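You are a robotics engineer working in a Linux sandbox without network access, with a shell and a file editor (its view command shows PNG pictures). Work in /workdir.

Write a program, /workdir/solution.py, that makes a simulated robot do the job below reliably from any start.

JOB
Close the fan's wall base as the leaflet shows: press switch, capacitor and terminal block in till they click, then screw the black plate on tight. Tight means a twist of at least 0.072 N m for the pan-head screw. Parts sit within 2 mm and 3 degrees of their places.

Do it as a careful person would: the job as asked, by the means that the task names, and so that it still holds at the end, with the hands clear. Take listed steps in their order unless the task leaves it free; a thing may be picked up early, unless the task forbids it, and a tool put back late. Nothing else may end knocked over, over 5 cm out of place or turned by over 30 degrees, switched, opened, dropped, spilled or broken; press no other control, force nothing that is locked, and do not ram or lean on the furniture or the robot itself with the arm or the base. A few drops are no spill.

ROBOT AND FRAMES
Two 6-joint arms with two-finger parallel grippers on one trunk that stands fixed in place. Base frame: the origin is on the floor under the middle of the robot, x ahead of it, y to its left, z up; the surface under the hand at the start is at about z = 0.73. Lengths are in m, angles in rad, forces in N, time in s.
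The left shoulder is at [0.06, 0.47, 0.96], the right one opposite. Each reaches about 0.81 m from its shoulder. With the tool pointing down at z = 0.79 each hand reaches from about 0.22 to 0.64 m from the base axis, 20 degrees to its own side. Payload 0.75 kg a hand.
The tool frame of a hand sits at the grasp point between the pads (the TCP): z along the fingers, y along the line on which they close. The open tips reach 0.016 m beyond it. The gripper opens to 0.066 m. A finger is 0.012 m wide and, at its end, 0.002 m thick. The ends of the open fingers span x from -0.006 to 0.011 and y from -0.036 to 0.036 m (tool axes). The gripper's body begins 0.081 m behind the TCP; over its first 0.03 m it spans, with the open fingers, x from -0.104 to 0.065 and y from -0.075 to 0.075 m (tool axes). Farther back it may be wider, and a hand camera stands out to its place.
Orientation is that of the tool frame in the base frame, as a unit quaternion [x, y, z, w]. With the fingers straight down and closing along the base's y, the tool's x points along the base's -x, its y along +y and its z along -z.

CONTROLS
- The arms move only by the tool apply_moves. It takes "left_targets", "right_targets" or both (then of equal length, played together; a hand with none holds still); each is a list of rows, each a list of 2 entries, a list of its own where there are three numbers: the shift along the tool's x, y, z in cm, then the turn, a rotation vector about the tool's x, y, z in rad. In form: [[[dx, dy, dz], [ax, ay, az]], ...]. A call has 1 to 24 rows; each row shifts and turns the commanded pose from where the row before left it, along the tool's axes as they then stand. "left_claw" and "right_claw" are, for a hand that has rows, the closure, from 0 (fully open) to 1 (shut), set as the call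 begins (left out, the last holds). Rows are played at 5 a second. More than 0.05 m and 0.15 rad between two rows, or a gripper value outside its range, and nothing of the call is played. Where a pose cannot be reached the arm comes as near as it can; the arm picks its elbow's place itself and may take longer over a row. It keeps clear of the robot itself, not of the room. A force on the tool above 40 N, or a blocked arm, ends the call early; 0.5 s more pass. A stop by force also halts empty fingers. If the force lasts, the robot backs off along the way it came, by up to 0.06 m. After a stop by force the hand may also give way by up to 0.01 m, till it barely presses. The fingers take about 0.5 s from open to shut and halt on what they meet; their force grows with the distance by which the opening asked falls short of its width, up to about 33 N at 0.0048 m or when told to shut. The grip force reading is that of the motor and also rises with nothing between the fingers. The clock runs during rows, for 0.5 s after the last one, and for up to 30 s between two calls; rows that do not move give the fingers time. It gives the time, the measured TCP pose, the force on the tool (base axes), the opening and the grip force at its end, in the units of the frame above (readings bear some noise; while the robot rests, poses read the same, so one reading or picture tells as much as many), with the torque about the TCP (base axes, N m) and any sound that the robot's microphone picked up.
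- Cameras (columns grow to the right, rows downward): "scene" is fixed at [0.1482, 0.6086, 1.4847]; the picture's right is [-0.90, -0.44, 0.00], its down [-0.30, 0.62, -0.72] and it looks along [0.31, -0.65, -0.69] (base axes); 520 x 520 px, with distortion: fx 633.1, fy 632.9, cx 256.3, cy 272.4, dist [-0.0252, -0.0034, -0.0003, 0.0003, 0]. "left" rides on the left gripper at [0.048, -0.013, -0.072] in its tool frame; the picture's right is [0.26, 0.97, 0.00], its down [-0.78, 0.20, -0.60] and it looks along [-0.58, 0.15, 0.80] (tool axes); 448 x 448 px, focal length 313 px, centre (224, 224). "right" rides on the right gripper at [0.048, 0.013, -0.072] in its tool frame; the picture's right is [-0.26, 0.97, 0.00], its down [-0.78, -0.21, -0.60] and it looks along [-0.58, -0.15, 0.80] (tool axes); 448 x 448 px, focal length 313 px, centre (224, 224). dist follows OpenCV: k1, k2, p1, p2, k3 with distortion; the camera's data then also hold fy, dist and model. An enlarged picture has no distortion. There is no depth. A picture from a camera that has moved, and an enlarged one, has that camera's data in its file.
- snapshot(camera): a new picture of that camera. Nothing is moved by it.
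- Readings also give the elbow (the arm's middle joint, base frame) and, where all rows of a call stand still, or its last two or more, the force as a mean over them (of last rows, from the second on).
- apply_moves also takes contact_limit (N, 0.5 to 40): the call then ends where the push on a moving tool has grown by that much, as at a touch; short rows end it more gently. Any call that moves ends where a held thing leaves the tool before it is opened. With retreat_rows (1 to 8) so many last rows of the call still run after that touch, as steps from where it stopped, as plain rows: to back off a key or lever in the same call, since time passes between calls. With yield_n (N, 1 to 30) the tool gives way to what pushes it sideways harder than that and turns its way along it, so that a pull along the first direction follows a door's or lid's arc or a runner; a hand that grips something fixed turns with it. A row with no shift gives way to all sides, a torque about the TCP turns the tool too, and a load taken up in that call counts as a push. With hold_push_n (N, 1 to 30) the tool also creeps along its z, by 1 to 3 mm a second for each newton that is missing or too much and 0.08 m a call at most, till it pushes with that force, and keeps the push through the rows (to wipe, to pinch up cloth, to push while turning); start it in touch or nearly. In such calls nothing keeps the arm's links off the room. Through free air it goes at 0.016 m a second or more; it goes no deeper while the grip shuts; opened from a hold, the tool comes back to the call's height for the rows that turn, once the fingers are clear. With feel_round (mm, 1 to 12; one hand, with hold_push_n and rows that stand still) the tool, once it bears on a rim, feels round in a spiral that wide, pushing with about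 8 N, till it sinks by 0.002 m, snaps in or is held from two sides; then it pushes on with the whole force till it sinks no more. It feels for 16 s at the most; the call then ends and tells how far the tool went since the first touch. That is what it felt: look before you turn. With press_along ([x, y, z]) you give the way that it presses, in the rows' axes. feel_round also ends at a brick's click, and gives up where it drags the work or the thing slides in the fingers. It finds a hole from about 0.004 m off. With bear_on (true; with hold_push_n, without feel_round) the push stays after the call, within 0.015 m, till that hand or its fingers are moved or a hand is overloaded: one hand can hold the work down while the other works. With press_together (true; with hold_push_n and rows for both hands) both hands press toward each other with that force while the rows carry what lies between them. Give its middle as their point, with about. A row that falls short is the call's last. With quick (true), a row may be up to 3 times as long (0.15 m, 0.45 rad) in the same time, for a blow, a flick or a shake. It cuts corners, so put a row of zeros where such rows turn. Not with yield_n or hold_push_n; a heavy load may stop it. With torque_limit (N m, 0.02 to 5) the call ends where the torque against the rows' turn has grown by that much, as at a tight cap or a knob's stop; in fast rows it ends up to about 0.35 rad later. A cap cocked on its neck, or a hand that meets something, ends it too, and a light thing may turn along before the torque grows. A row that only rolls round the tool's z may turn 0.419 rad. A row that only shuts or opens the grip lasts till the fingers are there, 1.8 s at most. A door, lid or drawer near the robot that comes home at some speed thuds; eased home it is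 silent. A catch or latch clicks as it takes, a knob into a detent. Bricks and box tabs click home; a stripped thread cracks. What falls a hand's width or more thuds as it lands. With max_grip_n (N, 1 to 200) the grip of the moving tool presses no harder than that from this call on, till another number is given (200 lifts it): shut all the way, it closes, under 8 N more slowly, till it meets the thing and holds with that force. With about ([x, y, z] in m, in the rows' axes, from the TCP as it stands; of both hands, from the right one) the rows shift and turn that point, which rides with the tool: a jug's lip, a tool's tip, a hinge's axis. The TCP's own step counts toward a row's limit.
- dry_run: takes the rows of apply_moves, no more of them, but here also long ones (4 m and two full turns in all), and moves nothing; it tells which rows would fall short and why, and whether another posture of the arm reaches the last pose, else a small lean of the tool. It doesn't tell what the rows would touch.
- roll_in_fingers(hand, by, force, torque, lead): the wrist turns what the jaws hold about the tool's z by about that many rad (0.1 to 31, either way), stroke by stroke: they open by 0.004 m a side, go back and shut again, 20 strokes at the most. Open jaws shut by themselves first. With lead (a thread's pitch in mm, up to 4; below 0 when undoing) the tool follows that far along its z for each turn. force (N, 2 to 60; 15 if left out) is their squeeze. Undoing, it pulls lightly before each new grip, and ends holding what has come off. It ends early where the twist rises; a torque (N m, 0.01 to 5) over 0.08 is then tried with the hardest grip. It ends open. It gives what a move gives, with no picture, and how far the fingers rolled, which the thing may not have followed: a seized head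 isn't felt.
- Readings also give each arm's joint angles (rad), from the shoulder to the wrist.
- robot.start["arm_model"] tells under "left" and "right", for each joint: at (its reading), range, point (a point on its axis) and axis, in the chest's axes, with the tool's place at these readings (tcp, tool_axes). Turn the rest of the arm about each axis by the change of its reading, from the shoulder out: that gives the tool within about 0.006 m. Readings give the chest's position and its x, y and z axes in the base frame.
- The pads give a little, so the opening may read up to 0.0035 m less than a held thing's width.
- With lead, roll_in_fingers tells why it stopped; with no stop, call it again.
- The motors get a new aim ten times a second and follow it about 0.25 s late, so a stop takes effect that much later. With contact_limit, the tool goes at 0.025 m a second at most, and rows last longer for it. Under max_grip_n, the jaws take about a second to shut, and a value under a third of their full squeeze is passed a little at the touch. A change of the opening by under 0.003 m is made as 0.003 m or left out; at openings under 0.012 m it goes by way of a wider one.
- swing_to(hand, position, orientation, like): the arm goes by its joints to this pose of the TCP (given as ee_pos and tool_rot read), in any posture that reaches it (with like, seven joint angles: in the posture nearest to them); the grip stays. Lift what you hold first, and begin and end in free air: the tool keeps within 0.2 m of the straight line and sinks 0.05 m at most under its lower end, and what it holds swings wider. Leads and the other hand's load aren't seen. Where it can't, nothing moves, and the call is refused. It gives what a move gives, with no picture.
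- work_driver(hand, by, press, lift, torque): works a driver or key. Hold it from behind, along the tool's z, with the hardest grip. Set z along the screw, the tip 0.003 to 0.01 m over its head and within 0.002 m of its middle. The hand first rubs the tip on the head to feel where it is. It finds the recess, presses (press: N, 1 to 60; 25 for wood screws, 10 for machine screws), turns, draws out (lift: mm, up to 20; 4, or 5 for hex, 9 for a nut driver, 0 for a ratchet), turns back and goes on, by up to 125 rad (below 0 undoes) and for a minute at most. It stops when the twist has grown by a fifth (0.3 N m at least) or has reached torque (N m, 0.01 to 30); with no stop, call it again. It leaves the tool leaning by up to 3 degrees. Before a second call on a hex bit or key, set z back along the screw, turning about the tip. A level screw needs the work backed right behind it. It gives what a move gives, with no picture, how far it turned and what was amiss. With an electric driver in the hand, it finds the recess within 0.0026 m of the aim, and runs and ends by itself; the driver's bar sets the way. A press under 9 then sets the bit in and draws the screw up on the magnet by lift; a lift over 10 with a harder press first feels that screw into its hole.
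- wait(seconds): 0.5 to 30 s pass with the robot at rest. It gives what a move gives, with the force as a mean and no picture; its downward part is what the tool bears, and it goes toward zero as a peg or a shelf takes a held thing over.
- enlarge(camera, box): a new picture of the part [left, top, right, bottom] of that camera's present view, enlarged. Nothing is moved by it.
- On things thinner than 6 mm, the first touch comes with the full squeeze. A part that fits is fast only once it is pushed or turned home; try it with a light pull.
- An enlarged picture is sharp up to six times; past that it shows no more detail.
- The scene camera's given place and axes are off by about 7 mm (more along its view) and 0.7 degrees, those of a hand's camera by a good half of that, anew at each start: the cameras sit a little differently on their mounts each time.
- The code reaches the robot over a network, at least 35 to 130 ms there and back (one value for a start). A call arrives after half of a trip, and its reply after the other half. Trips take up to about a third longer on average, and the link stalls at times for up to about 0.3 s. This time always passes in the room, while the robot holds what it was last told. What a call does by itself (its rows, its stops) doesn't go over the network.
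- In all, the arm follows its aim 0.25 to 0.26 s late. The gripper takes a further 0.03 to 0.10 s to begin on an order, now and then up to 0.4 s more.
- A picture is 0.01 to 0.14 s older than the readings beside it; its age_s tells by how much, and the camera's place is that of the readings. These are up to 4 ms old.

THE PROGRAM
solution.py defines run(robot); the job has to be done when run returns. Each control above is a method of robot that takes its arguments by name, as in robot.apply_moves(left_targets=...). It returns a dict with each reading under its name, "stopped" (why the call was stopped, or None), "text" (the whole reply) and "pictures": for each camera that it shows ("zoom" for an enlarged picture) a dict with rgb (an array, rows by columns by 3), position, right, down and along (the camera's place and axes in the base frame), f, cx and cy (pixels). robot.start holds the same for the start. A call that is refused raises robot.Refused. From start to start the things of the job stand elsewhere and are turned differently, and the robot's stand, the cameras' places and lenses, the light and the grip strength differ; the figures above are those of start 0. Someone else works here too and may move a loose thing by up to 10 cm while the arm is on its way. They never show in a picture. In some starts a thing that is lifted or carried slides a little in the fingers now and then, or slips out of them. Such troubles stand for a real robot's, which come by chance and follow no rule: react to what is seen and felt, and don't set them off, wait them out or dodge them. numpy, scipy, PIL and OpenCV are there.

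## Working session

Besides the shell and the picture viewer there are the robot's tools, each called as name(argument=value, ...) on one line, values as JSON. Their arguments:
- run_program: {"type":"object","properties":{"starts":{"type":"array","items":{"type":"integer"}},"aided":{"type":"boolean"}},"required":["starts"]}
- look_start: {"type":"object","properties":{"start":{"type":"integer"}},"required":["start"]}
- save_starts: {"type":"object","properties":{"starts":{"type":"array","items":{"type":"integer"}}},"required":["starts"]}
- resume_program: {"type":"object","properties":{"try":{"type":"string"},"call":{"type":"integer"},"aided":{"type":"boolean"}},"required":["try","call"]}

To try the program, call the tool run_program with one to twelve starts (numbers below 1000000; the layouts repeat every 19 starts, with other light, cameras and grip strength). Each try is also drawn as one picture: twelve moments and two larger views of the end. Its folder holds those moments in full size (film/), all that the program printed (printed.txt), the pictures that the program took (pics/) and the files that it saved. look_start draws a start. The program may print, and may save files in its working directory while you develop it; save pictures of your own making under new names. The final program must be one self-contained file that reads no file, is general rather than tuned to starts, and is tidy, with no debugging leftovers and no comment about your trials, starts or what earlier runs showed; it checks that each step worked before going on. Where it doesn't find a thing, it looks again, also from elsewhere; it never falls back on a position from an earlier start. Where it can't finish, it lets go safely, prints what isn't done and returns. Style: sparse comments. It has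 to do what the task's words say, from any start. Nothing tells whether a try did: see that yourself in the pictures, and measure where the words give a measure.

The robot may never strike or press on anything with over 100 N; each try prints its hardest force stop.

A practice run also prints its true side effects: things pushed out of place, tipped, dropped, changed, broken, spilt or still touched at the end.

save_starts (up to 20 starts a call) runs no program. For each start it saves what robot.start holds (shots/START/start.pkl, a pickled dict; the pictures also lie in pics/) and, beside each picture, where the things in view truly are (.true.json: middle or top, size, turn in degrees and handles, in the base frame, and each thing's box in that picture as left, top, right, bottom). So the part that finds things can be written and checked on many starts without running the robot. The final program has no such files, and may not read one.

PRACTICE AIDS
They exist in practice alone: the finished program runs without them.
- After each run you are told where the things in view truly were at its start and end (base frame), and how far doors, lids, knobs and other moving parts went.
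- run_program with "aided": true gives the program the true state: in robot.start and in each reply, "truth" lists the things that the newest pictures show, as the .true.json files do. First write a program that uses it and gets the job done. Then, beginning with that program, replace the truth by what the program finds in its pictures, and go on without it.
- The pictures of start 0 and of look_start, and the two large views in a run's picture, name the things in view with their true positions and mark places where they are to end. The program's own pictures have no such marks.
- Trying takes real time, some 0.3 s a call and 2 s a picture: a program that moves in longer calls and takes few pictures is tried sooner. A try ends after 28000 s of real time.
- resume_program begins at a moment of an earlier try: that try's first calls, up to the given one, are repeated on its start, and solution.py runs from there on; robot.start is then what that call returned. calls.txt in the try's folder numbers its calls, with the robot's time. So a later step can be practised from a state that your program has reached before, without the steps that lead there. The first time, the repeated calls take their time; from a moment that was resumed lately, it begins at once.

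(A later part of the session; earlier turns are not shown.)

```bash
cd /workdir && cat lib/d_things.py lib/d_types.py lib/e_world.py
```

```text
# The things of the job. The housing's frame lies on the table under the middle of its rim, y toward the wide end.

RIM, BOSS_TOP, SEAT_FLOOR = 62, 57, 30
BOSSES = ((-43, 92), (43, 92), (-22, -98), (22, -98))


def pear(inset, z, n=1):
    """Edges along the housing's outline, inset by some mm."""
    wide, narrow = np.array([0, 60.5, z]), np.array([0, -84.5, z])
    slant = np.arcsin(24 / 145)
    right, left, R, r = heading(-slant), heading(np.pi + slant), 68 - inset, 44 - inset
    return np.vstack([arc(wide, R, 30 * n, -slant, np.pi + slant), line(wide + R * left, narrow + r * left, 18 * n),
                      arc(narrow, r, 18 * n, np.pi + slant, 2 * np.pi - slant),
                      line(narrow + r * right, wide + R * right, 18 * n)])


SHELL = np.vstack([pear(0, RIM)[:, :3], pear(2, 19)[:, :3]])


def open_housing_edges(filled):
    edges = [pear(0, RIM, 2)]
    for x, y in BOSSES:
        edges += [arc(np.array([x, y, BOSS_TOP]), 6.5, 16), reverse(arc(np.array([x, y, BOSS_TOP]), 4, 14))]
    for y, offset in ((60.5, 11.5), (6, 12.5), (-48, 14.5))[filled:]:
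        edges += [reverse(oblong(0, y + side * offset, SEAT_FLOOR, 3, 3, 3)) for side in (-1, 1)]
    return np.vstack(edges)


def find_shell(view, expected, spread, unsure):
    """A rough pose of the housing from its outline."""
    turns = np.arange(-2.5, 2.6, 0.25 if spread[5, 5] > 0.01 else 0.5) * min(np.sqrt(spread[5, 5]), 0.15)
    lifts = np.arange(-2, 3) * min(np.sqrt(spread[2, 2]), 0.012)
    guess = expected
    for window in (min(3 * unsure + 0.01, 0.2), 0.012):
        poses = [flat_frame(*guess[:2, 3], yaw_of(expected) + a, TABLE + z) for a in turns for z in lifts]
        guess, _ = match_level(view, [SHELL], "grey", poses, RIM * MM, window)
    return fit(lambda v, T: [("grey", *silhouette(v, T, [SHELL]))], [view], expected, spread, np.array([7, 5, 3]) * MM, guess)[0]


BOARD_TOP, STRIP_TOP, STAND_TOP = 9, 19, 29
PLANK = box((-95, 95), (-445, 415), (0, BOARD_TOP))
STRIP = box((-18, 8), (182.5, 327.5), (BOARD_TOP, STRIP_TOP))
STAND = box((42, 68), (177, 203), (BOARD_TOP, STAND_TOP))
STAND_HOLE = np.array([55, 190, STAND_TOP])


def board_edges(view, T):
    """The board's upper edges that face away from the camera, and the holes in its fixtures."""
    rim = oblong(0, -15, BOARD_TOP, 95, 430, 70)
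    rim = rim[(np.cross(Z, rim[:, 3:]) * (carry(inv(T), view.pose[:3, 3]) - rim[:, :3])).sum(1) > 0]
    holes = [arc(np.array([-5, 195 + 40 * i, STRIP_TOP]), 2.6, 10) for i in range(4)] + [arc(STAND_HOLE, 3.9, 12)]
    return [("light", rim[abs(rim[:, 1]) > 0.15]), ("dark", np.vstack(holes))]


DRIVER = [box((-66, -58), (186, 290), (14, 24)), box((-79, -45), (286, 395), (BOARD_TOP, 40))]
FIXTURES = [PLANK, STRIP, STAND, *DRIVER, box((-86, -38), (330, 370), (15,)), box((-11, 11), (128, 142), (39,)),
            *(drum(13, (39,), side * x, y) for side in (-1, 1) for x, y in ((72, 60), (46, -103)))]
INSIDE = [pear(0, 24)[:, :3], box((-14, 14), (-150, -128), (55,)), *(drum(6.5, (BOSS_TOP,), *boss) for boss in BOSSES),
          box((-21, 21), (39, 82), (38,)), box((-12, 12), (-72, 28), (38,))]


PLATE_TOP = 60
HANGER = box((-15, 15), (-15, 35), (PLATE_TOP, 75))
LID = [np.vstack([pear(3.5, z)[:, :3] for z in (BOSS_TOP, PLATE_TOP)]), HANGER]
LID_EDGES = [("dark", pear(3.5, PLATE_TOP, 2)), ("light", oblong(0, 80, 60.3, 15, 28, 12))]
CLOSED_EDGES = [("light", pear(0, RIM, 2)), ("dark", pear(3.1, RIM - 1.2, 2)), LID_EDGES[1]]
BITE = 1.5 * MM


def turn(v):
    return frame(R=rot(v))


def grips_round(axis, width, spots):
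    """Tool poses that close along an axis with the fingertips at the spots, from all sides; each with its width."""
    across = np.roll(axis, 1)
    return [(frame(spot, rot(axis * a) @ np.c_[np.cross(way * axis, across), way * axis, across]) @ frame(BITE * Z - TIP), width)
            for spot in spots for way in (1, -1) for a in np.arange(0, 360, 5) * DEG]


class Kind:
    """A sort of small thing. Its frame lies in its middle, z up as it is fitted, y along the housing."""

    def __init__(self, name, solids, tones, pitch, blob):
        self.name, self.solids, self.tones, self.pitch, self.blob = name, solids, tones, pitch, blob
        self.corners = np.vstack(solids)
        self.size = norm(self.corners).max()

    def set_grips(self, grips):
        self.grips, self.widths = (np.array(column) for column in zip(*grips))
        self.fitting = abs(self.grips[:, 2, 1]) < 0.5

    def edges(self, view, T, spacing=1.5):
        return list(zip(self.tones, silhouette(view, T, self.solids, spacing * self.pitch * view.scale(T[:3, 3]))))

    def refine(self, views, T, spread=spread_of(2 * MM, 0.15), widest=None):
        return fit(self.edges, views, T, spread, np.geomspace(widest or 3 * self.pitch, 0.8 * self.pitch, 7))

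    def search(self, views, centre, window):
        """The best pose near a place, and how well it meets the views' edges."""
        poses = [moved(T, centre) for T in self.attitudes]
        ranked = match(views, self.rough, poses, 1.15 * self.reach, window, self.pitch)
        fits = [self.refine(views, self.right_way_up(views, T)[0]) for _, T in ranked[:5]]
        T, _, share = max(fits, key=lambda result: result[2])
        return T, share, ranked[0][0]


class Part(Kind):
    plain, give = 0.25, 0.0

    def __init__(self, name, half, tone, solids, marks, seat, turns=2, clasps=(0, 1, 2)):
        super().__init__(name, solids, [tone] * len(solids), MM, (tone, 7 * MM, 0.1))
        self.half, self.marks = np.array(half) * MM, marks
        self.body, self.reach = box(*[(-h, h) for h in half]), norm(self.half)
        self.seat = frame(np.array([0, seat, SEAT_FLOOR + half[2]]) * MM)
        self.spins = [turn(Z * 2 * np.pi * i / turns) for i in range(turns)]
        sides = [turn(X * np.pi / 2), turn(Y * np.pi / 2)][:4 // turns]
        leans = [np.eye(4)] + [turn(heading(a) * tilt) for tilt in (0.3, 0.6) for a in np.arange(0, 6.2, 0.3 / tilt)]
        self.attitudes = [turn(Z * yaw) @ lean @ rest for rest in [np.eye(4), *sides] for lean in leans
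                          for yaw in np.arange(0, 180, 9) * DEG]
        self.rests = [(T, T) for T in sides + [np.eye(4)] * (turns == 2)]
        self.set_grips([grip for i in clasps for grip in grips_round(np.eye(3)[i], 2 * self.half[i], self.spots(i))])

    def spots(self, axis):
        room = np.clip(self.half - 6 * MM, 0, 6 * MM) * (np.arange(3) != axis)
        return np.unique(np.vstack([np.diag(room), -np.diag(room), 0 * room]), axis=0)

    def at_rest(self, T):
        k = abs(T[2, :3]).argmax()
        return np.eye(3)[k] * np.sign(T[2, k])

    def body_in(self, view, T):
        """Above 1 where the inside of its outline has its colour."""
        inside = view.mask([carry(T, 0.8 * self.body)]) > view.hidden
        r, g, b = np.median(view.rgb[inside], axis=0) + 5 if inside.sum() > 20 else (1, 1, 0.6)
        return {"dark": b / r / 0.66 * min(1, 150 / g), "yellow": g / b / 1.7, "blue": b / r / 1.2}[self.tones[0]]

    def rough(self, view, T):
        return [(self.tones[0], *silhouette(view, T, [self.body], 3 * MM * view.scale(T[:3, 3])))]

    def right_way_up(self, views, T):
        """Of a pose and its upturned twin, the one whose marks show more detail; and by how much."""
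        scores = []
        for pose in (T, T @ turn(X * np.pi)):
            score = 0.0
            for view in views:
                eye = carry(inv(pose), view.pose[:3, 3])
                for normal, points in self.marks:
                    facing, places = unit(eye - points.mean(0)) @ normal, carry(pose, points)
                    if facing > 0.3:
                        score += facing * np.mean((view.detail(places) - 0.08) * view.shows(view.project(places)))
            scores.append(score)
        return (T if scores[0] > scores[1] else T @ turn(X * np.pi)), abs(scores[0] - scores[1])


class Screw(Kind):
    plain, give = 0.3, 2 * MM

    def __init__(self):
        head = np.vstack([drum(4.5, (3.8, 6.4)), drum(3.4, (8,))])
        super().__init__("screw", [head, np.vstack([drum(2.35, (3.8, -7.2)), drum(1.75, (-8.2,))])], ["any"] * 2, 0.45 * MM,
                         ("light", 2.2 * MM, 0.04))
        self.reach = self.size
        self.spins = [turn(Z * a) for a in np.arange(0, 360, 15) * DEG]
        self.attitudes = [turn(Z * yaw) @ turn(X * tilt) for tilt in np.array([10, 30, 48, 63, 78, 93, 108, 124, 145, 175]) * DEG
                          for yaw in np.arange(0, 2 * np.pi, 9 * DEG / np.sin(tilt))]
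        self.rests = [(turn(X * tilt * DEG), turn(X * 78 * DEG)) for tilt in (78, 100, 120)]
        self.set_grips(grips_round(X, 9 * MM, [Z * 5 * MM]) + grips_round(Z, 16 * MM, [0 * Z]))

    def at_rest(self, T):
        return -Z if T[2, 2] < -0.9 else unit(T[2, :3] * (1, 1, 0)) * np.sin(78 * DEG) + Z * np.cos(78 * DEG)

    def body_in(self, view, T):
        """Above 1 where the inside of its outline glitters."""
        points = carry(T, np.outer(np.arange(-6, 7), Z * MM))
        return np.percentile(view.detail(points) * view.shows(view.project(points)), 30) / 0.17

    def rough(self, view, T):
        return self.edges(view, T, 3)

    def right_way_up(self, views, T):
        """The pose, spun so that its x lies level."""
        return T @ turn(Z * np.arctan2(-T[2, 0], T[2, 1])), np.inf


def on_both_faces(x, ys, zs):
    return [(side * X, box((side * x,), ys, zs)) for side in (-1, 1)]


SWITCH = Part("switch", (16.8, 16.8, 9.8), "dark",
              [box((-16.8, 16.8), (-16.8, 16.8), (-9.8, 9.8)), drum(12, (9.8, 13)), drum(3, (-9.8, -27.5), n=12)],
              [(Z, drum(12.5, (11,), n=16)), *((heading(a), drum(3, (-19, -23, -27), n=4)) for a in np.arange(4) * np.pi / 2)],
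              60.5, turns=4, clasps=(0, 1))
SWITCH.tones[2], SWITCH.blob = "any", ("grey", 7 * MM, 0.1)
CAPACITOR = Part("capacitor", (6.9, 17.9, 11.9), "yellow", [box((-6.9, 6.9), (-17.9, 17.9), (-11.9, 11.9))],
                 on_both_faces(7, range(-13, 14, 2), (5.5, 7.5)), 6)
TERMINAL = Part("terminal block", (8, 20, 11), "blue",
                [box((-8, 8), (-20, 20), (-11, 6)), *(box((-8, 8), (y - 1, y + 1), (6, 11)) for y in (-19, -6.3, 6.3, 19))],
                [(Z, box((-3, 0, 3), range(-16, 17, 2), (8,))), *on_both_faces(8, range(-16, 17, 2), (6, 7.5))], -48)
SCREW = Screw()
PARTS = SWITCH, CAPACITOR, TERMINAL


class Thing:
    def __init__(self, kind, pose):
        self.kind, self.pose = kind, pose

    @property
    def place(self):
        return self.pose[:3, 3]

    def solids(self):
        return [carry(self.pose, corners) for corners in self.kind.solids]
# What stands in the way

def hull_points(corners, spacing):
    """Points on the faces of a box."""
    low, high = corners.min(0), corners.max(0)
    grid = np.array(list(itertools.product(*(np.linspace(a, b, 2 + int((b - a) / spacing)) for a, b in zip(low, high)))))
    return grid[(np.isclose(grid, low) | np.isclose(grid, high)).any(1)]


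def finger_points(gap):
    """Points on the fingers' ends, and on the rest of them."""
    ends, rest = [], []
    for side in (-1, 1):
        sections = finger_sections(gap, side)
        rings = np.concatenate([sections, (sections[:, [0, 1, 3, 2]] + sections[:, [1, 3, 2, 0]]) / 2], 1)
        ends += list(np.linspace(rings[0], rings[1], 12))
        rest += list(rings[1:]) + list((rings[1:-1] + rings[2:]) / 2)
    return np.vstack(ends), np.vstack(rest)


GRIPPER = (box((-27, 20), (-75, 75), (-81, -112)), box((-104, -58), (-32, 32), (-90, -135)),
           box((40, 64), (-24, 24), (-70, -92)))
BODY = np.vstack([hull_points(corners, 0.016) for corners in GRIPPER])
BULK = np.vstack([*GRIPPER, box((4,), (-25, 25), (10, -35))])


class World:
    """A map of heights over the table."""

    ORIGIN, CELLS = np.array([0.0, -0.8]), (1600, 1000)

    def __init__(self):
        self.heights = np.full(self.CELLS, TABLE, np.float32)
        self.add(box((0, 185), (-600, 600), (855,)))
        self.finish()

    def copy(self):
        twin = World.__new__(World)
        twin.heights = self.heights.copy()
        return twin

    def cells(self, points):
        return (points[..., :2] - self.ORIGIN) / MM

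    def add(self, corners, wall=0):
        """Raise the map to the top of a convex solid, or of a wall of some mm along its outline."""
        uv = self.cells(corners)
        low = np.clip(uv.min(0) - wall - 2, 0, None).astype(int)
        patch = self.heights[low[1]:max(int(uv[:, 1].max()) + wall + 3, 0), low[0]:max(int(uv[:, 0].max()) + wall + 3, 0)]
        if patch.size:
            mask, hull = np.zeros(patch.shape, np.uint8), cv2.convexHull(np.round((uv - low) * 8).astype(np.int32))
            if wall:
                cv2.polylines(mask, [hull], True, 1, wall - 1, shift=3)
            else:
                cv2.fillConvexPoly(mask, hull, 1, shift=3)
            patch[mask > 0] = np.maximum(patch[mask > 0], corners[:, 2].max())

    def finish(self):
        self.near, self.wide = (cv2.dilate(self.heights, np.ones((n, n), np.uint8)) for n in (3, 13))
        return self

    def level(self, points, heights=None):
        uv = np.clip(self.cells(points) + 0.5, 0, np.array(self.CELLS[::-1]) - 1).astype(int)
        return (self.heights if heights is None else heights)[uv[..., 1], uv[..., 0]]

    def above(self, points, wide=False):
        return points[..., 2] - self.level(points, self.wide if wide else self.near)

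    def rooms(self, tools, gap):
        """The height over the map of the fingers' ends, and of the rest of the gripper, at these poses."""
        ends, rest = finger_points(gap)
        return self.above(carry(tools, ends)).min(1), self.above(carry(tools, np.vstack([rest, BODY])), True).min(1)

    def room(self, tools, gap):
        ends, rest = self.rooms(tools, gap)
        return np.minimum(ends, rest - 4 * MM)

    def hides(self, point, sights):
        """Which sights to a point the map blocks."""
        return (self.above(point - sights[:, None] * np.arange(24, 120, 3)[:, None] * MM, True) < 0).any(1)
```

```bash
cd /workdir && cat lib/f_rig.py lib/g_bench.py
```

```text
# The robot: moving, looking, and calibrating both arms on the housing

ARM_SPREAD = np.r_[0.025, 0.02, 0.03, 0.05, 0.035, 0.07, 0, 0.001, 0.001, 0.004, 0.004, 0.01,
                   np.full(3, 0.3 * MM), np.full(3, 0.003), 1.5 * MM]
JITTER = np.repeat([[0.4 * MM, 0.0015, 0.1 * MM, 0.002], [0.4 * MM, 0.0015, 0.1 * MM, 0.0003]], 3, 1)
HOUSING, BOARD = 0, 1


def parking(arm):
    return frame((0.34, -0.4 * arm.sign, 0.99), leaning(0.25 * arm.sign, 0))


class Shot:
    """The pictures that a hand's camera takes from one place."""

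    def __init__(self, robot, arm):
        self.robot, self.arm, self.q, self.gap = robot, arm, arm.q.copy(), arm.gap
        self.tool = arm.pose()
        self.views = []

    def add(self, picture):
        view = View(picture, self.tool @ self.arm.lens(), self.arm.white)
        view.hide_fingers(self.tool, self.gap, 0.7 * MM)
        self.views.append(view)
        return view

    def whole(self):
        return self.add(self.robot.snapshot(camera=self.arm.side)["pictures"][self.arm.side])

    def zoom(self, point, radius):
        v = carry(inv(self.tool @ self.arm.lens()), point)
        f = self.arm.f / max(v[2], 0.02)
        half = int(np.clip(radius * f, 38, 224))
        left, top = (int(c) for c in np.clip(224 + f * v[:2] - half, 0, 448 - 2 * half))
        reply = self.robot.enlarge(camera=self.arm.side, box=[left, top, left + 2 * half, top + 2 * half])
        return self.add(reply["pictures"]["zoom"])

    def place(self, tool):
        self.tool = tool
        for view in self.views:
            view.pose = tool @ self.arm.lens()


class Rig:
    def __init__(self, robot):
        self.robot = robot
        self.left, self.right = self.arms = Arm("left", robot.start), Arm("right", robot.start)
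        self.places = np.array([(0.5, -0.1, 0.0)] * 2)
        self.doubt = np.diag(np.r_[ARM_SPREAD, ARM_SPREAD, np.zeros(6)] ** 2)
        self.unsettle(0.1, 0.2, MM)
        self.world = World()
        self.heard = ""

    @property
    def housing(self):
        return flat_frame(*self.places[HOUSING])

    @property
    def board(self):
        return flat_frame(*self.places[BOARD])

    def other(self, arm):
        return self.right if arm is self.left else self.left

    def take(self, reply):
        for arm in self.arms:
            arm.read(reply)
        self.heard += reply["text"]
        return reply

    def swing(self, arm, command):
        T = arm.chain(command)[2]
        self.take(self.robot.swing_to(hand=arm.side, position=T[:3, 3].tolist(), like=np.insert(command, 2, 0).tolist(),
                                      orientation=Rotation.from_matrix(T[:3, :3]).as_quat().tolist()))
        arm.command = command

    def play(self, paths, gap=None, rest=0, **options):
        """Run the arms' commands through lists of joint vectors, all of one length."""
        rows = {arm: [] for arm in paths}
        for commands in zip(*paths.values()):
            n = max(arm.rows_to(command) for arm, command in zip(paths, commands))
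            for arm, command in zip(paths, commands):
                poses = [arm.chain(c)[2] for c in np.linspace(arm.command, command, n + 1)]
                rows[arm] += [(twist(inv(a) @ b).reshape(2, 3) * [[100], [1]]).round(8).tolist() for a, b in zip(poses, poses[1:])]
                arm.command = command
        for arm in paths:
            rows[arm] += [[[0, 0, 0], [0, 0, 0]]] * rest
            if gap is not None:
                options[arm.side + "_claw"] = float(np.clip(1 - gap / WIDEST, 0, 1))
        for i in range(0, len(rows[arm]), 24):
            reply = self.take(self.robot.apply_moves(**{a.side + "_targets": r[i:i + 24] for a, r in rows.items()}, **options))
            if reply["stopped"]:
                for arm in paths:
                    self.swing(arm, arm.aim(arm.q, np.zeros(6)))
                raise Trouble(f"a move was stopped: {reply['stopped']}")
        return reply

    @staticmethod
    def commands(arm, course):
        """Commands that lead an arm along a course of readings, and the way each joint goes last."""
        commands, way, mark = [], np.zeros(6), arm.q.copy()
        for q in course:
            going = abs(q - mark) > 0.0008
            way, mark = np.where(going, np.sign(q - mark), way), np.where(going, q, mark)
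            commands.append(np.where(way != 0, arm.aim(q, way), arm.command))
        return commands, way

    def follow(self, arm, course, free=True, **options):
        commands, way = self.commands(arm, course)
        reply = self.play({arm: commands}, **options)
        arm.lead = np.where(way != 0, way * arm.band(arm.q), arm.lead)
        if free:
            arm.learn(course[-1], way)
        return reply

    def glide(self, arm, T, pace=20 * MM, **options):
        """Move the tool straight to a pose, at a pace per row."""
        here = arm.pose()
        step = twist(inv(here) @ T)
        n = 1 + int(max(norm(step[:3]) / pace, norm(step[3:]) / 0.1))
        return self.follow(arm, [arm.joints(blend(here, T, (i + 1) / n)) for i in range(n)], **options)

    def shift(self, arm, by, rows=1, **options):
        """Shift the command without turning it, which the arm follows most finely."""
        T, lag, q = moved(arm.chain(arm.command)[2], arm.errors[18] * Z), arm.command - arm.q, arm.q
        reply = self.play({arm: [arm.solve(moved(T, by * (i + 1) / rows)) for i in range(rows)]}, **options)
        band, gone = arm.band(q), arm.q - q
        arm.lead = np.where(abs(gone) > 0.0015, np.sign(gone) * band, np.clip(arm.lead + arm.command - arm.q - lag, -band, band))
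        return reply

    def creep(self, arm, step, point=TIP, **options):
        by = arm.shift_for(step, point)
        return self.shift(arm, by, 1 + int(norm(by) / (3 * MM)), rest=1, **options)

    def settle(self, arm, goal, point=TIP, within=0.6 * MM, tries=4):
        """Bring a point of the tool to a place close by."""
        for _ in range(tries):
            miss = goal - carry(arm.pose(), point)
            if norm(miss * (1, 1, 0.5)) < within:
                break
            self.creep(arm, 0.9 * miss, point)

    def lower(self, arm, goal, point=TIP, within=0.8 * MM):
        """Bring a point of the tool straight down to a goal."""
        for height in (22, 16, 10, 5, 2):
            if carry(arm.pose(), point)[2] > goal[2] + (height + 2) * MM:
                self.settle(arm, goal + Z * height * MM, point, within * (1.2 + height / 10), 2)
        self.settle(arm, goal, point, within)

    def lean_on(self, arm, force, point=TIP, start=None, rows=3):
        """Bear on what the tool touches with about this force, and with no other."""
        q = arm.q if start is None else start
        give = arm.jacobian(q, point)[:3].T @ force / STIFFNESS
        goal = arm.aim(q, np.sign(give) * (abs(give) > 0.002)) + give
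        return self.play({arm: np.linspace(arm.command, goal, rows + 1)[1:]}, rest=1)

    def jaws(self, arm, gap, **options):
        return self.play({arm: [arm.command]}, gap=gap, rest=2, **options)

    def find_lens(self, arm, shots):
        """Place a hand's camera on its gripper by the outline of the fingers."""
        views = [View(picture, arm.mount) for picture, _ in shots]
        edges = {view: [("dark", finger_edges(gap))] for view, (_, gap) in zip(views, shots)}
        guess = match_fingers(views[0], edges[views[0]][0][1])
        T, _, share = fit(lambda view, _: edges[view], views, np.eye(4), spread_of(3 * MM, 0.007),
                          np.array([2, 1.5, 1, 0.6, 0.4, 0.3]) * MM, guess)
        log("lens", arm.side, twist(T) * 1000, share)  # dbg
        if share > 0.55:
            arm.mount = inv(T) @ arm.mount
        return share > 0.55

    def state(self):
        return np.r_[self.left.errors, self.right.errors, self.places.ravel()]

    def sighted(self, shot, which, x):
        """A thing's pose in a shot's camera under a state; its slope by the state, and the scatter about it."""
        first = 19 * self.arms.index(shot.arm)
        own = np.r_[first:first + 19, np.arange(3) + 38 + 3 * which]
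        middle = frame(Z * 0.05 * (which == HOUSING))

        def seen(v):
            camera = shot.arm.pose(shot.q, v[:19]) @ from_twist(v[22:28]) @ shot.arm.lens(v[:19])
            return inv(camera) @ flat_frame(*v[19:22]) @ middle @ from_twist(v[28:]) @ inv(middle)

        v = np.r_[x[own], np.zeros(12)]
        T, J = seen(v), np.zeros((6, len(x)))
        slope = np.array([twist(inv(T) @ seen(v + d)) for d in np.eye(len(v)) * 1e-4]).T / 1e-4
        J[:, own] = slope[:, :22]
        return T, J, slope[:, 22:] * JITTER[which] ** 2 @ slope[:, 22:].T

    def register(self, shot, edges, which=HOUSING):
        """Fit the housing or the board in a shot, and correct its place and the arm's model. Tells if it was seen."""
        shot.place(shot.arm.pose(shot.q))
        _, J, scatter = self.sighted(shot, which, self.state())
        expected, spread = flat_frame(*self.places[which]), J @ self.doubt @ J.T + scatter
        unsure = np.sqrt(np.trace(spread[:2, :2]) + 0.01 * spread[5, 5])
        guess = find_shell(shot.views[0], expected, spread, unsure) if which == HOUSING and unsure > 4 * MM else None
        reaches = [r * MM for r in (7, 5, 4, 3, 2.5, 2, 1.5, 1, 0.7, 0.5) if r * MM < 3 * unsure + MM]
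        T, information, share = fit(edges, shot.views, expected, spread, reaches, guess)
        surprise = twist(inv(expected) @ T)
        odd = np.sqrt(surprise @ np.linalg.solve(spread, surprise))
        log("register", shot.arm.side, which, "unsure %.1f share %.2f odd %.1f" % (unsure / MM, share, odd))  # dbg
        if share < 0.5 or odd > 7:
            return False
        noise = np.linalg.inv(information + np.eye(6))
        self.sightings.append((shot, which, inv(shot.views[0].pose) @ T, noise))
        self.adjust()
        shot.place(flat_frame(*self.places[which]) @ inv(T) @ shot.tool)
        if len(self.sightings) > 14:
            self.unsettle(0, 0)
        return True

    def adjust(self):
        """Solve for the arms' errors and the places from the sightings since the things last moved."""
        x0, doubt = self.prior
        x = self.state()
        for _ in range(3):
            slopes, misses, noises = [], [], []
            for shot, which, seen, noise in self.sightings:
                T, J, scatter = self.sighted(shot, which, x)
                slopes.append(J)
                misses.append(twist(inv(T) @ seen))
                noises.append(noise + scatter)
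            J = np.vstack(slopes)
            gain = doubt @ J.T @ np.linalg.inv(J @ doubt @ J.T + block_diag(*noises))
            step = x0 + gain @ (np.concatenate(misses) + J @ (x - x0)) - x
            x = x + step
            if abs(step).max() < 0.003:
                break
        self.left.errors, self.right.errors, self.places = x[:19], x[19:38], x[38:].reshape(2, 3)
        self.doubt = doubt - gain @ J @ doubt

    def unsettle(self, shift, turn, play=0.0):
        """Allow for the board having slid with the housing, and for the housing's play in its cradle."""
        self.doubt = (self.doubt + self.doubt.T) / 2
        self.doubt[38:, 38:] += np.kron(np.ones((2, 2)), np.diag([shift, shift, turn]) ** 2)
        self.doubt[38:41, 38:41] += np.diag([play, play, play / 0.1]) ** 2
        self.prior, self.sightings = (self.state(), self.doubt), []

    def clearance(self, arm, q):
        """The room between an arm at these readings and all else."""
        other = self.other(arm)
        T = arm.pose(q)
        own, others = (np.vstack([a.limbs(j), carry(a.pose(j), BULK)]) for a, j in ((arm, q), (other, other.q)))
        room = [self.world.room(T[None], arm.gap)[0], self.world.above(own[:LIMB_POINTS], True).min() - 0.04,
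                norm(own[:, None] - others).min() - 0.07]
        if arm.held is not None:
            room.append(self.world.above(carry(T, arm.held), True).min())
        return min(room)

    def route(self, arm, goal):
        """A course of readings to a goal, raised at the shoulder where it has to be."""
        n = 5 + int(abs(goal - arm.q).max() / 0.1)
        share = np.arange(1, n + 1) / n
        ends = self.clearance(arm, arm.q), self.clearance(arm, goal)
        needed = np.minimum(0.025, np.minimum(ends[0] + 0.04 * share, ends[1] + 0.04 * (1 - share)) - 2 * MM)
        direct = arm.q + share[:, None] * (goal - arm.q)
        for rise in (0, 0.08, 0.16, 0.3, 0.5):
            lift = rise * np.eye(6)[1]
            if all(self.clearance(arm, q - lift) >= need for q, need in zip(direct, needed)):
                return list(direct) if rise == 0 else [arm.q - lift, *(direct - lift), goal - lift / 2, goal]
        raise Trouble(f"the {arm.side} arm finds no free way")

    def travel(self, arm, T, **options):
        self.follow(arm, self.route(arm, arm.joints(T)), **options)

    def park(self, arm):
        self.travel(arm, parking(arm))

    def vantage(self, arm, target, distance, side=(0, 0, 1), roll=None, avoid=(), pixel=(215, 190)):
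        """A tool pose from which the camera sees a target from about the given side, and not along earlier sights."""
        sights = np.array([-Z] + [heading(a) * np.sin(b) - Z * np.cos(b)
                                  for b in np.arange(10, 71, 10) * DEG for a in np.arange(0, 360, 20) * DEG])
        rolls = np.arange(0, 360, 15) * DEG
        sights, rolls = np.repeat(sights, len(rolls), 0), np.tile(rolls, len(sights))
        right = unit(np.cross(sights, np.c_[np.cos(rolls), np.sin(rolls), 0 * rolls]))
        T = np.tile(np.eye(4), (len(sights), 1, 1))
        T[:, :3, :3] = np.stack([right, np.cross(sights, right), sights], -1)
        T[:, :3, 3] = target - distance * sights
        T = T @ from_twist(np.array([0, 0, 0, pixel[1] - 224, 224 - pixel[0], 0]) / 313) @ inv(arm.lens())
        slack, q = arm.slack(T), arm.solve(T)
        cost = angle(-sights, np.array(side, float)) + 0.05 * np.nan_to_num(abs(q - arm.q).sum(1)) - np.minimum(slack, 0.25)
        cost += 2 * self.world.hides(target, sights)
        if roll is not None:
            cost += 0.5 * abs(wrap(rolls - roll))
        for sight in avoid:
            cost += 2 * np.maximum(0, 0.6 - angle(sights, sight))
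        for k in np.argsort(cost + 100 * (slack < 0.08))[:400]:
            if slack[k] >= 0.08 and self.clearance(arm, q[k] - arm.errors[:6]) > 0.02:
                return T[k]
        raise Trouble(f"the {arm.side} camera cannot be brought to look")

    def look(self, arm, target, distance, **wishes):
        self.travel(arm, self.vantage(arm, target, distance, **wishes), gap=None if arm.held is not None else WIDEST, rest=2)
        return Shot(self.robot, arm)
# What lies where

class Bench:
    """Knows the things on the table, and looks for them."""

    def __init__(self, robot):
        self.robot, self.rig = robot, Rig(robot)
        self.home = None
        self.loose, self.fitted = [], []
        self.closed = False

    def chart(self, without=None):
        """Redraw the map of heights from what is known."""
        rig, world = self.rig, World()
        home = rig.board if self.home is None else self.home
        places = [carry(inv(home), thing.place) / MM for thing in self.loose]
        foot = max([120] + [min(x + 25, 150) for x, y, _ in places if y < 250])
        for z in range(20, 290, 20):
            world.add(carry(home, box((foot + 0.33 * (z - 20), 400), (-300, 240), (z,))))
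        for ys in ((255, 520), (-560, -270)):
            world.add(carry(home, box((max(foot, 140), 400), ys, (60,))))
        for corners in FIXTURES:
            world.add(carry(rig.board, corners))
        for corners in INSIDE + (LID if self.closed else []):
            world.add(carry(rig.housing, corners))
        world.add(carry(rig.housing, pear(1.5, RIM)[:, :3]), wall=4)
        solids = [carry(rig.housing, corners) for thing in self.fitted for corners in thing.solids()]
        for corners in solids + [corners for thing in self.loose if thing is not without for corners in thing.solids()]:
            world.add(corners)
        rig.world = world.finish()

    def housing_edges(self, view, T):
        if self.closed:
            return CLOSED_EDGES
        return [("light", open_housing_edges(len(self.fitted)))]

    def view_housing(self, arm, distance, **wishes):
        middle = carry(self.rig.housing, Z * 0.05)
        shot = self.rig.look(arm, middle, distance, **wishes)
        shot.whole()
        shot.zoom(middle, 0.12)
        seen = self.rig.register(shot, self.housing_edges)
        if seen and arm.white.min() == 1:
            view = shot.views[-1]
            uv = view.project(carry(self.rig.housing, box((-32, -26, 26, 32), range(-30, 70, 5), (21,))))
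            colour = np.median(sample(view.rgb, uv[view.shows(uv)]), axis=0)
            arm.white = colour / colour.mean()
            log("white", arm.white, colour)  # dbg
        self.chart()
        return seen

    def missing(self, kind):
        return (4 if kind is SCREW else 1) - sum(thing.kind is kind for thing in self.loose + self.fitted)

    def notice(self, shot, kind):
        """Add the things of a kind that a shot newly shows."""
        rig, view = self.rig, shot.views[0]
        tone, size, floor = kind.blob
        known = [carry(rig.housing, SHELL), *(carry(rig.board, corners) for corners in DRIVER),
                 *(corners for thing in self.loose for corners in thing.solids())]
        scale = view.f / (view.pose[2, 3] - TABLE)
        for uv in blobs(view, tone, size * scale, floor, view.mask(known, 2 * MM * scale))[:3 + 2 * self.missing(kind)]:
            place = view.on_level(uv, TABLE + BOARD_TOP * MM + 0.5 * kind.reach)
            ground = rig.world.level(place)
            on_table = place[0] > 0.21 and place[1] < self.home[1, 3] + 0.57
            if not (self.missing(kind) and (on_table or ground > TABLE + MM) and ground < TABLE + 0.035):
                continue
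            place = view.on_level(uv, min(ground, TABLE + STRIP_TOP * MM) + 0.5 * kind.reach)
            zoom = shot.zoom(place, 1.8 * kind.size)
            pose, share, score = kind.search([zoom], place, (0.6 * kind.reach, 0.6 * kind.reach, 0))
            log("notice", kind.name, place * 1000, "share %.2f score %.2f body %.2f" % (share, score, kind.body_in(zoom, pose)))  # dbg
            if share > 0.5 and score > kind.plain and kind.body_in(zoom, pose) > 1:
                self.loose.append(Thing(kind, pose))
                self.chart()

    def survey(self, kinds, near=None):
        """Look over the table from place after place, till all things of these kinds are found."""
        rig = self.rig
        spots = [carry(rig.board, (0, y, 0.015)) for y in (0.19, 0.33)]
        spots += [np.array([x, self.home[1, 3] + y, 0.745]) for x in (self.home[0, 3] + 0.09, 0.28) for y in (0.2, 0.34)]
        spots += [carry(rig.board, (x, y, 0.015)) for y in (0.26, 0.1, 0.4, -0.06) for x in (0.11, -0.11)]
        if near is not None:
            spots = [near] + sorted(spots, key=lambda spot: norm(spot - near))
        for side, spot in itertools.product((Z, (-0.4, 0.4, 1)), spots):
            if not any(self.missing(kind) for kind in kinds):
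                return
            shot = rig.look(rig.left, spot, 0.25, side=side)
            shot.whole()
            rig.register(shot, board_edges, BOARD)
            self.chart()
            for kind in (*PARTS, SCREW):
                if self.missing(kind):
                    self.notice(shot, kind)
            keep(rig, shot, "survey")  # dbg

    def locate(self, thing):
        """Measure a thing's pose from several sides. Tells whether it is still there."""
        rig, kind, views, sights = self.rig, thing.kind, [], []
        self.chart(thing)
        for side in (Z, (-0.7, 0.4, 1), (-0.4, -0.7, 1), (0.6, 0.3, 0.8), (-1, 0, 0.7)):
            shot = rig.look(rig.left, thing.place, 0.16, side=side, avoid=sights)
            views.append(shot.zoom(thing.place, 1.3 * kind.size + 0.01))
            keep(rig, shot, "close", kind=kind.name, pose=thing.pose)  # dbg
            sights.append(unit(thing.place - views[-1].pose[:3, 3]))
            if len(views) >= 3:
                pose, share, score = kind.search(views, thing.place, (0.01, 0.01, 0.012))
                sure = kind.right_way_up(views, pose)[1]
                log("locate", kind.name, pose[:3, 3] * 1000, pose[:3, 2], "share %.2f score %.2f sure %.2f" % (share, score, sure))  # dbg
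                if share < 0.4:
                    break
                if share > 0.55 and sure > 0.1 or len(views) == 5:
                    thing.pose = self.grounded(kind, pose)
                    return True
        self.loose.remove(thing)
        self.chart()
        return False

    def grounded(self, kind, pose):
        """A measured pose, made to rest on what lies under it."""
        tilt = np.cross(kind.at_rest(pose), pose[2, :3])
        if norm(tilt) < 5 * DEG:
            pose = pose @ turn(tilt)
        corners = carry(pose, kind.corners)
        gaps = corners[:, 2] - self.rig.world.level(corners)
        gaps = gaps[abs(gaps) < 4 * MM]
        log("grounded", norm(tilt) / DEG, gaps.min() / MM if len(gaps) else None)  # dbg
        return moved(pose, -Z * gaps.min()) if len(gaps) else pose

    def find(self, kind):
        """A loose thing of a kind, freshly measured."""
        near = None
        for _ in range(4):
            if not any(thing.kind is kind for thing in self.loose):
                self.survey([kind], near)
            thing = next((thing for thing in self.loose if thing.kind is kind), None)
            if thing is None:
                break
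            if self.locate(thing):
                return thing
            near = thing.place
        raise Trouble(f"the {kind.name} is nowhere to be seen")
```

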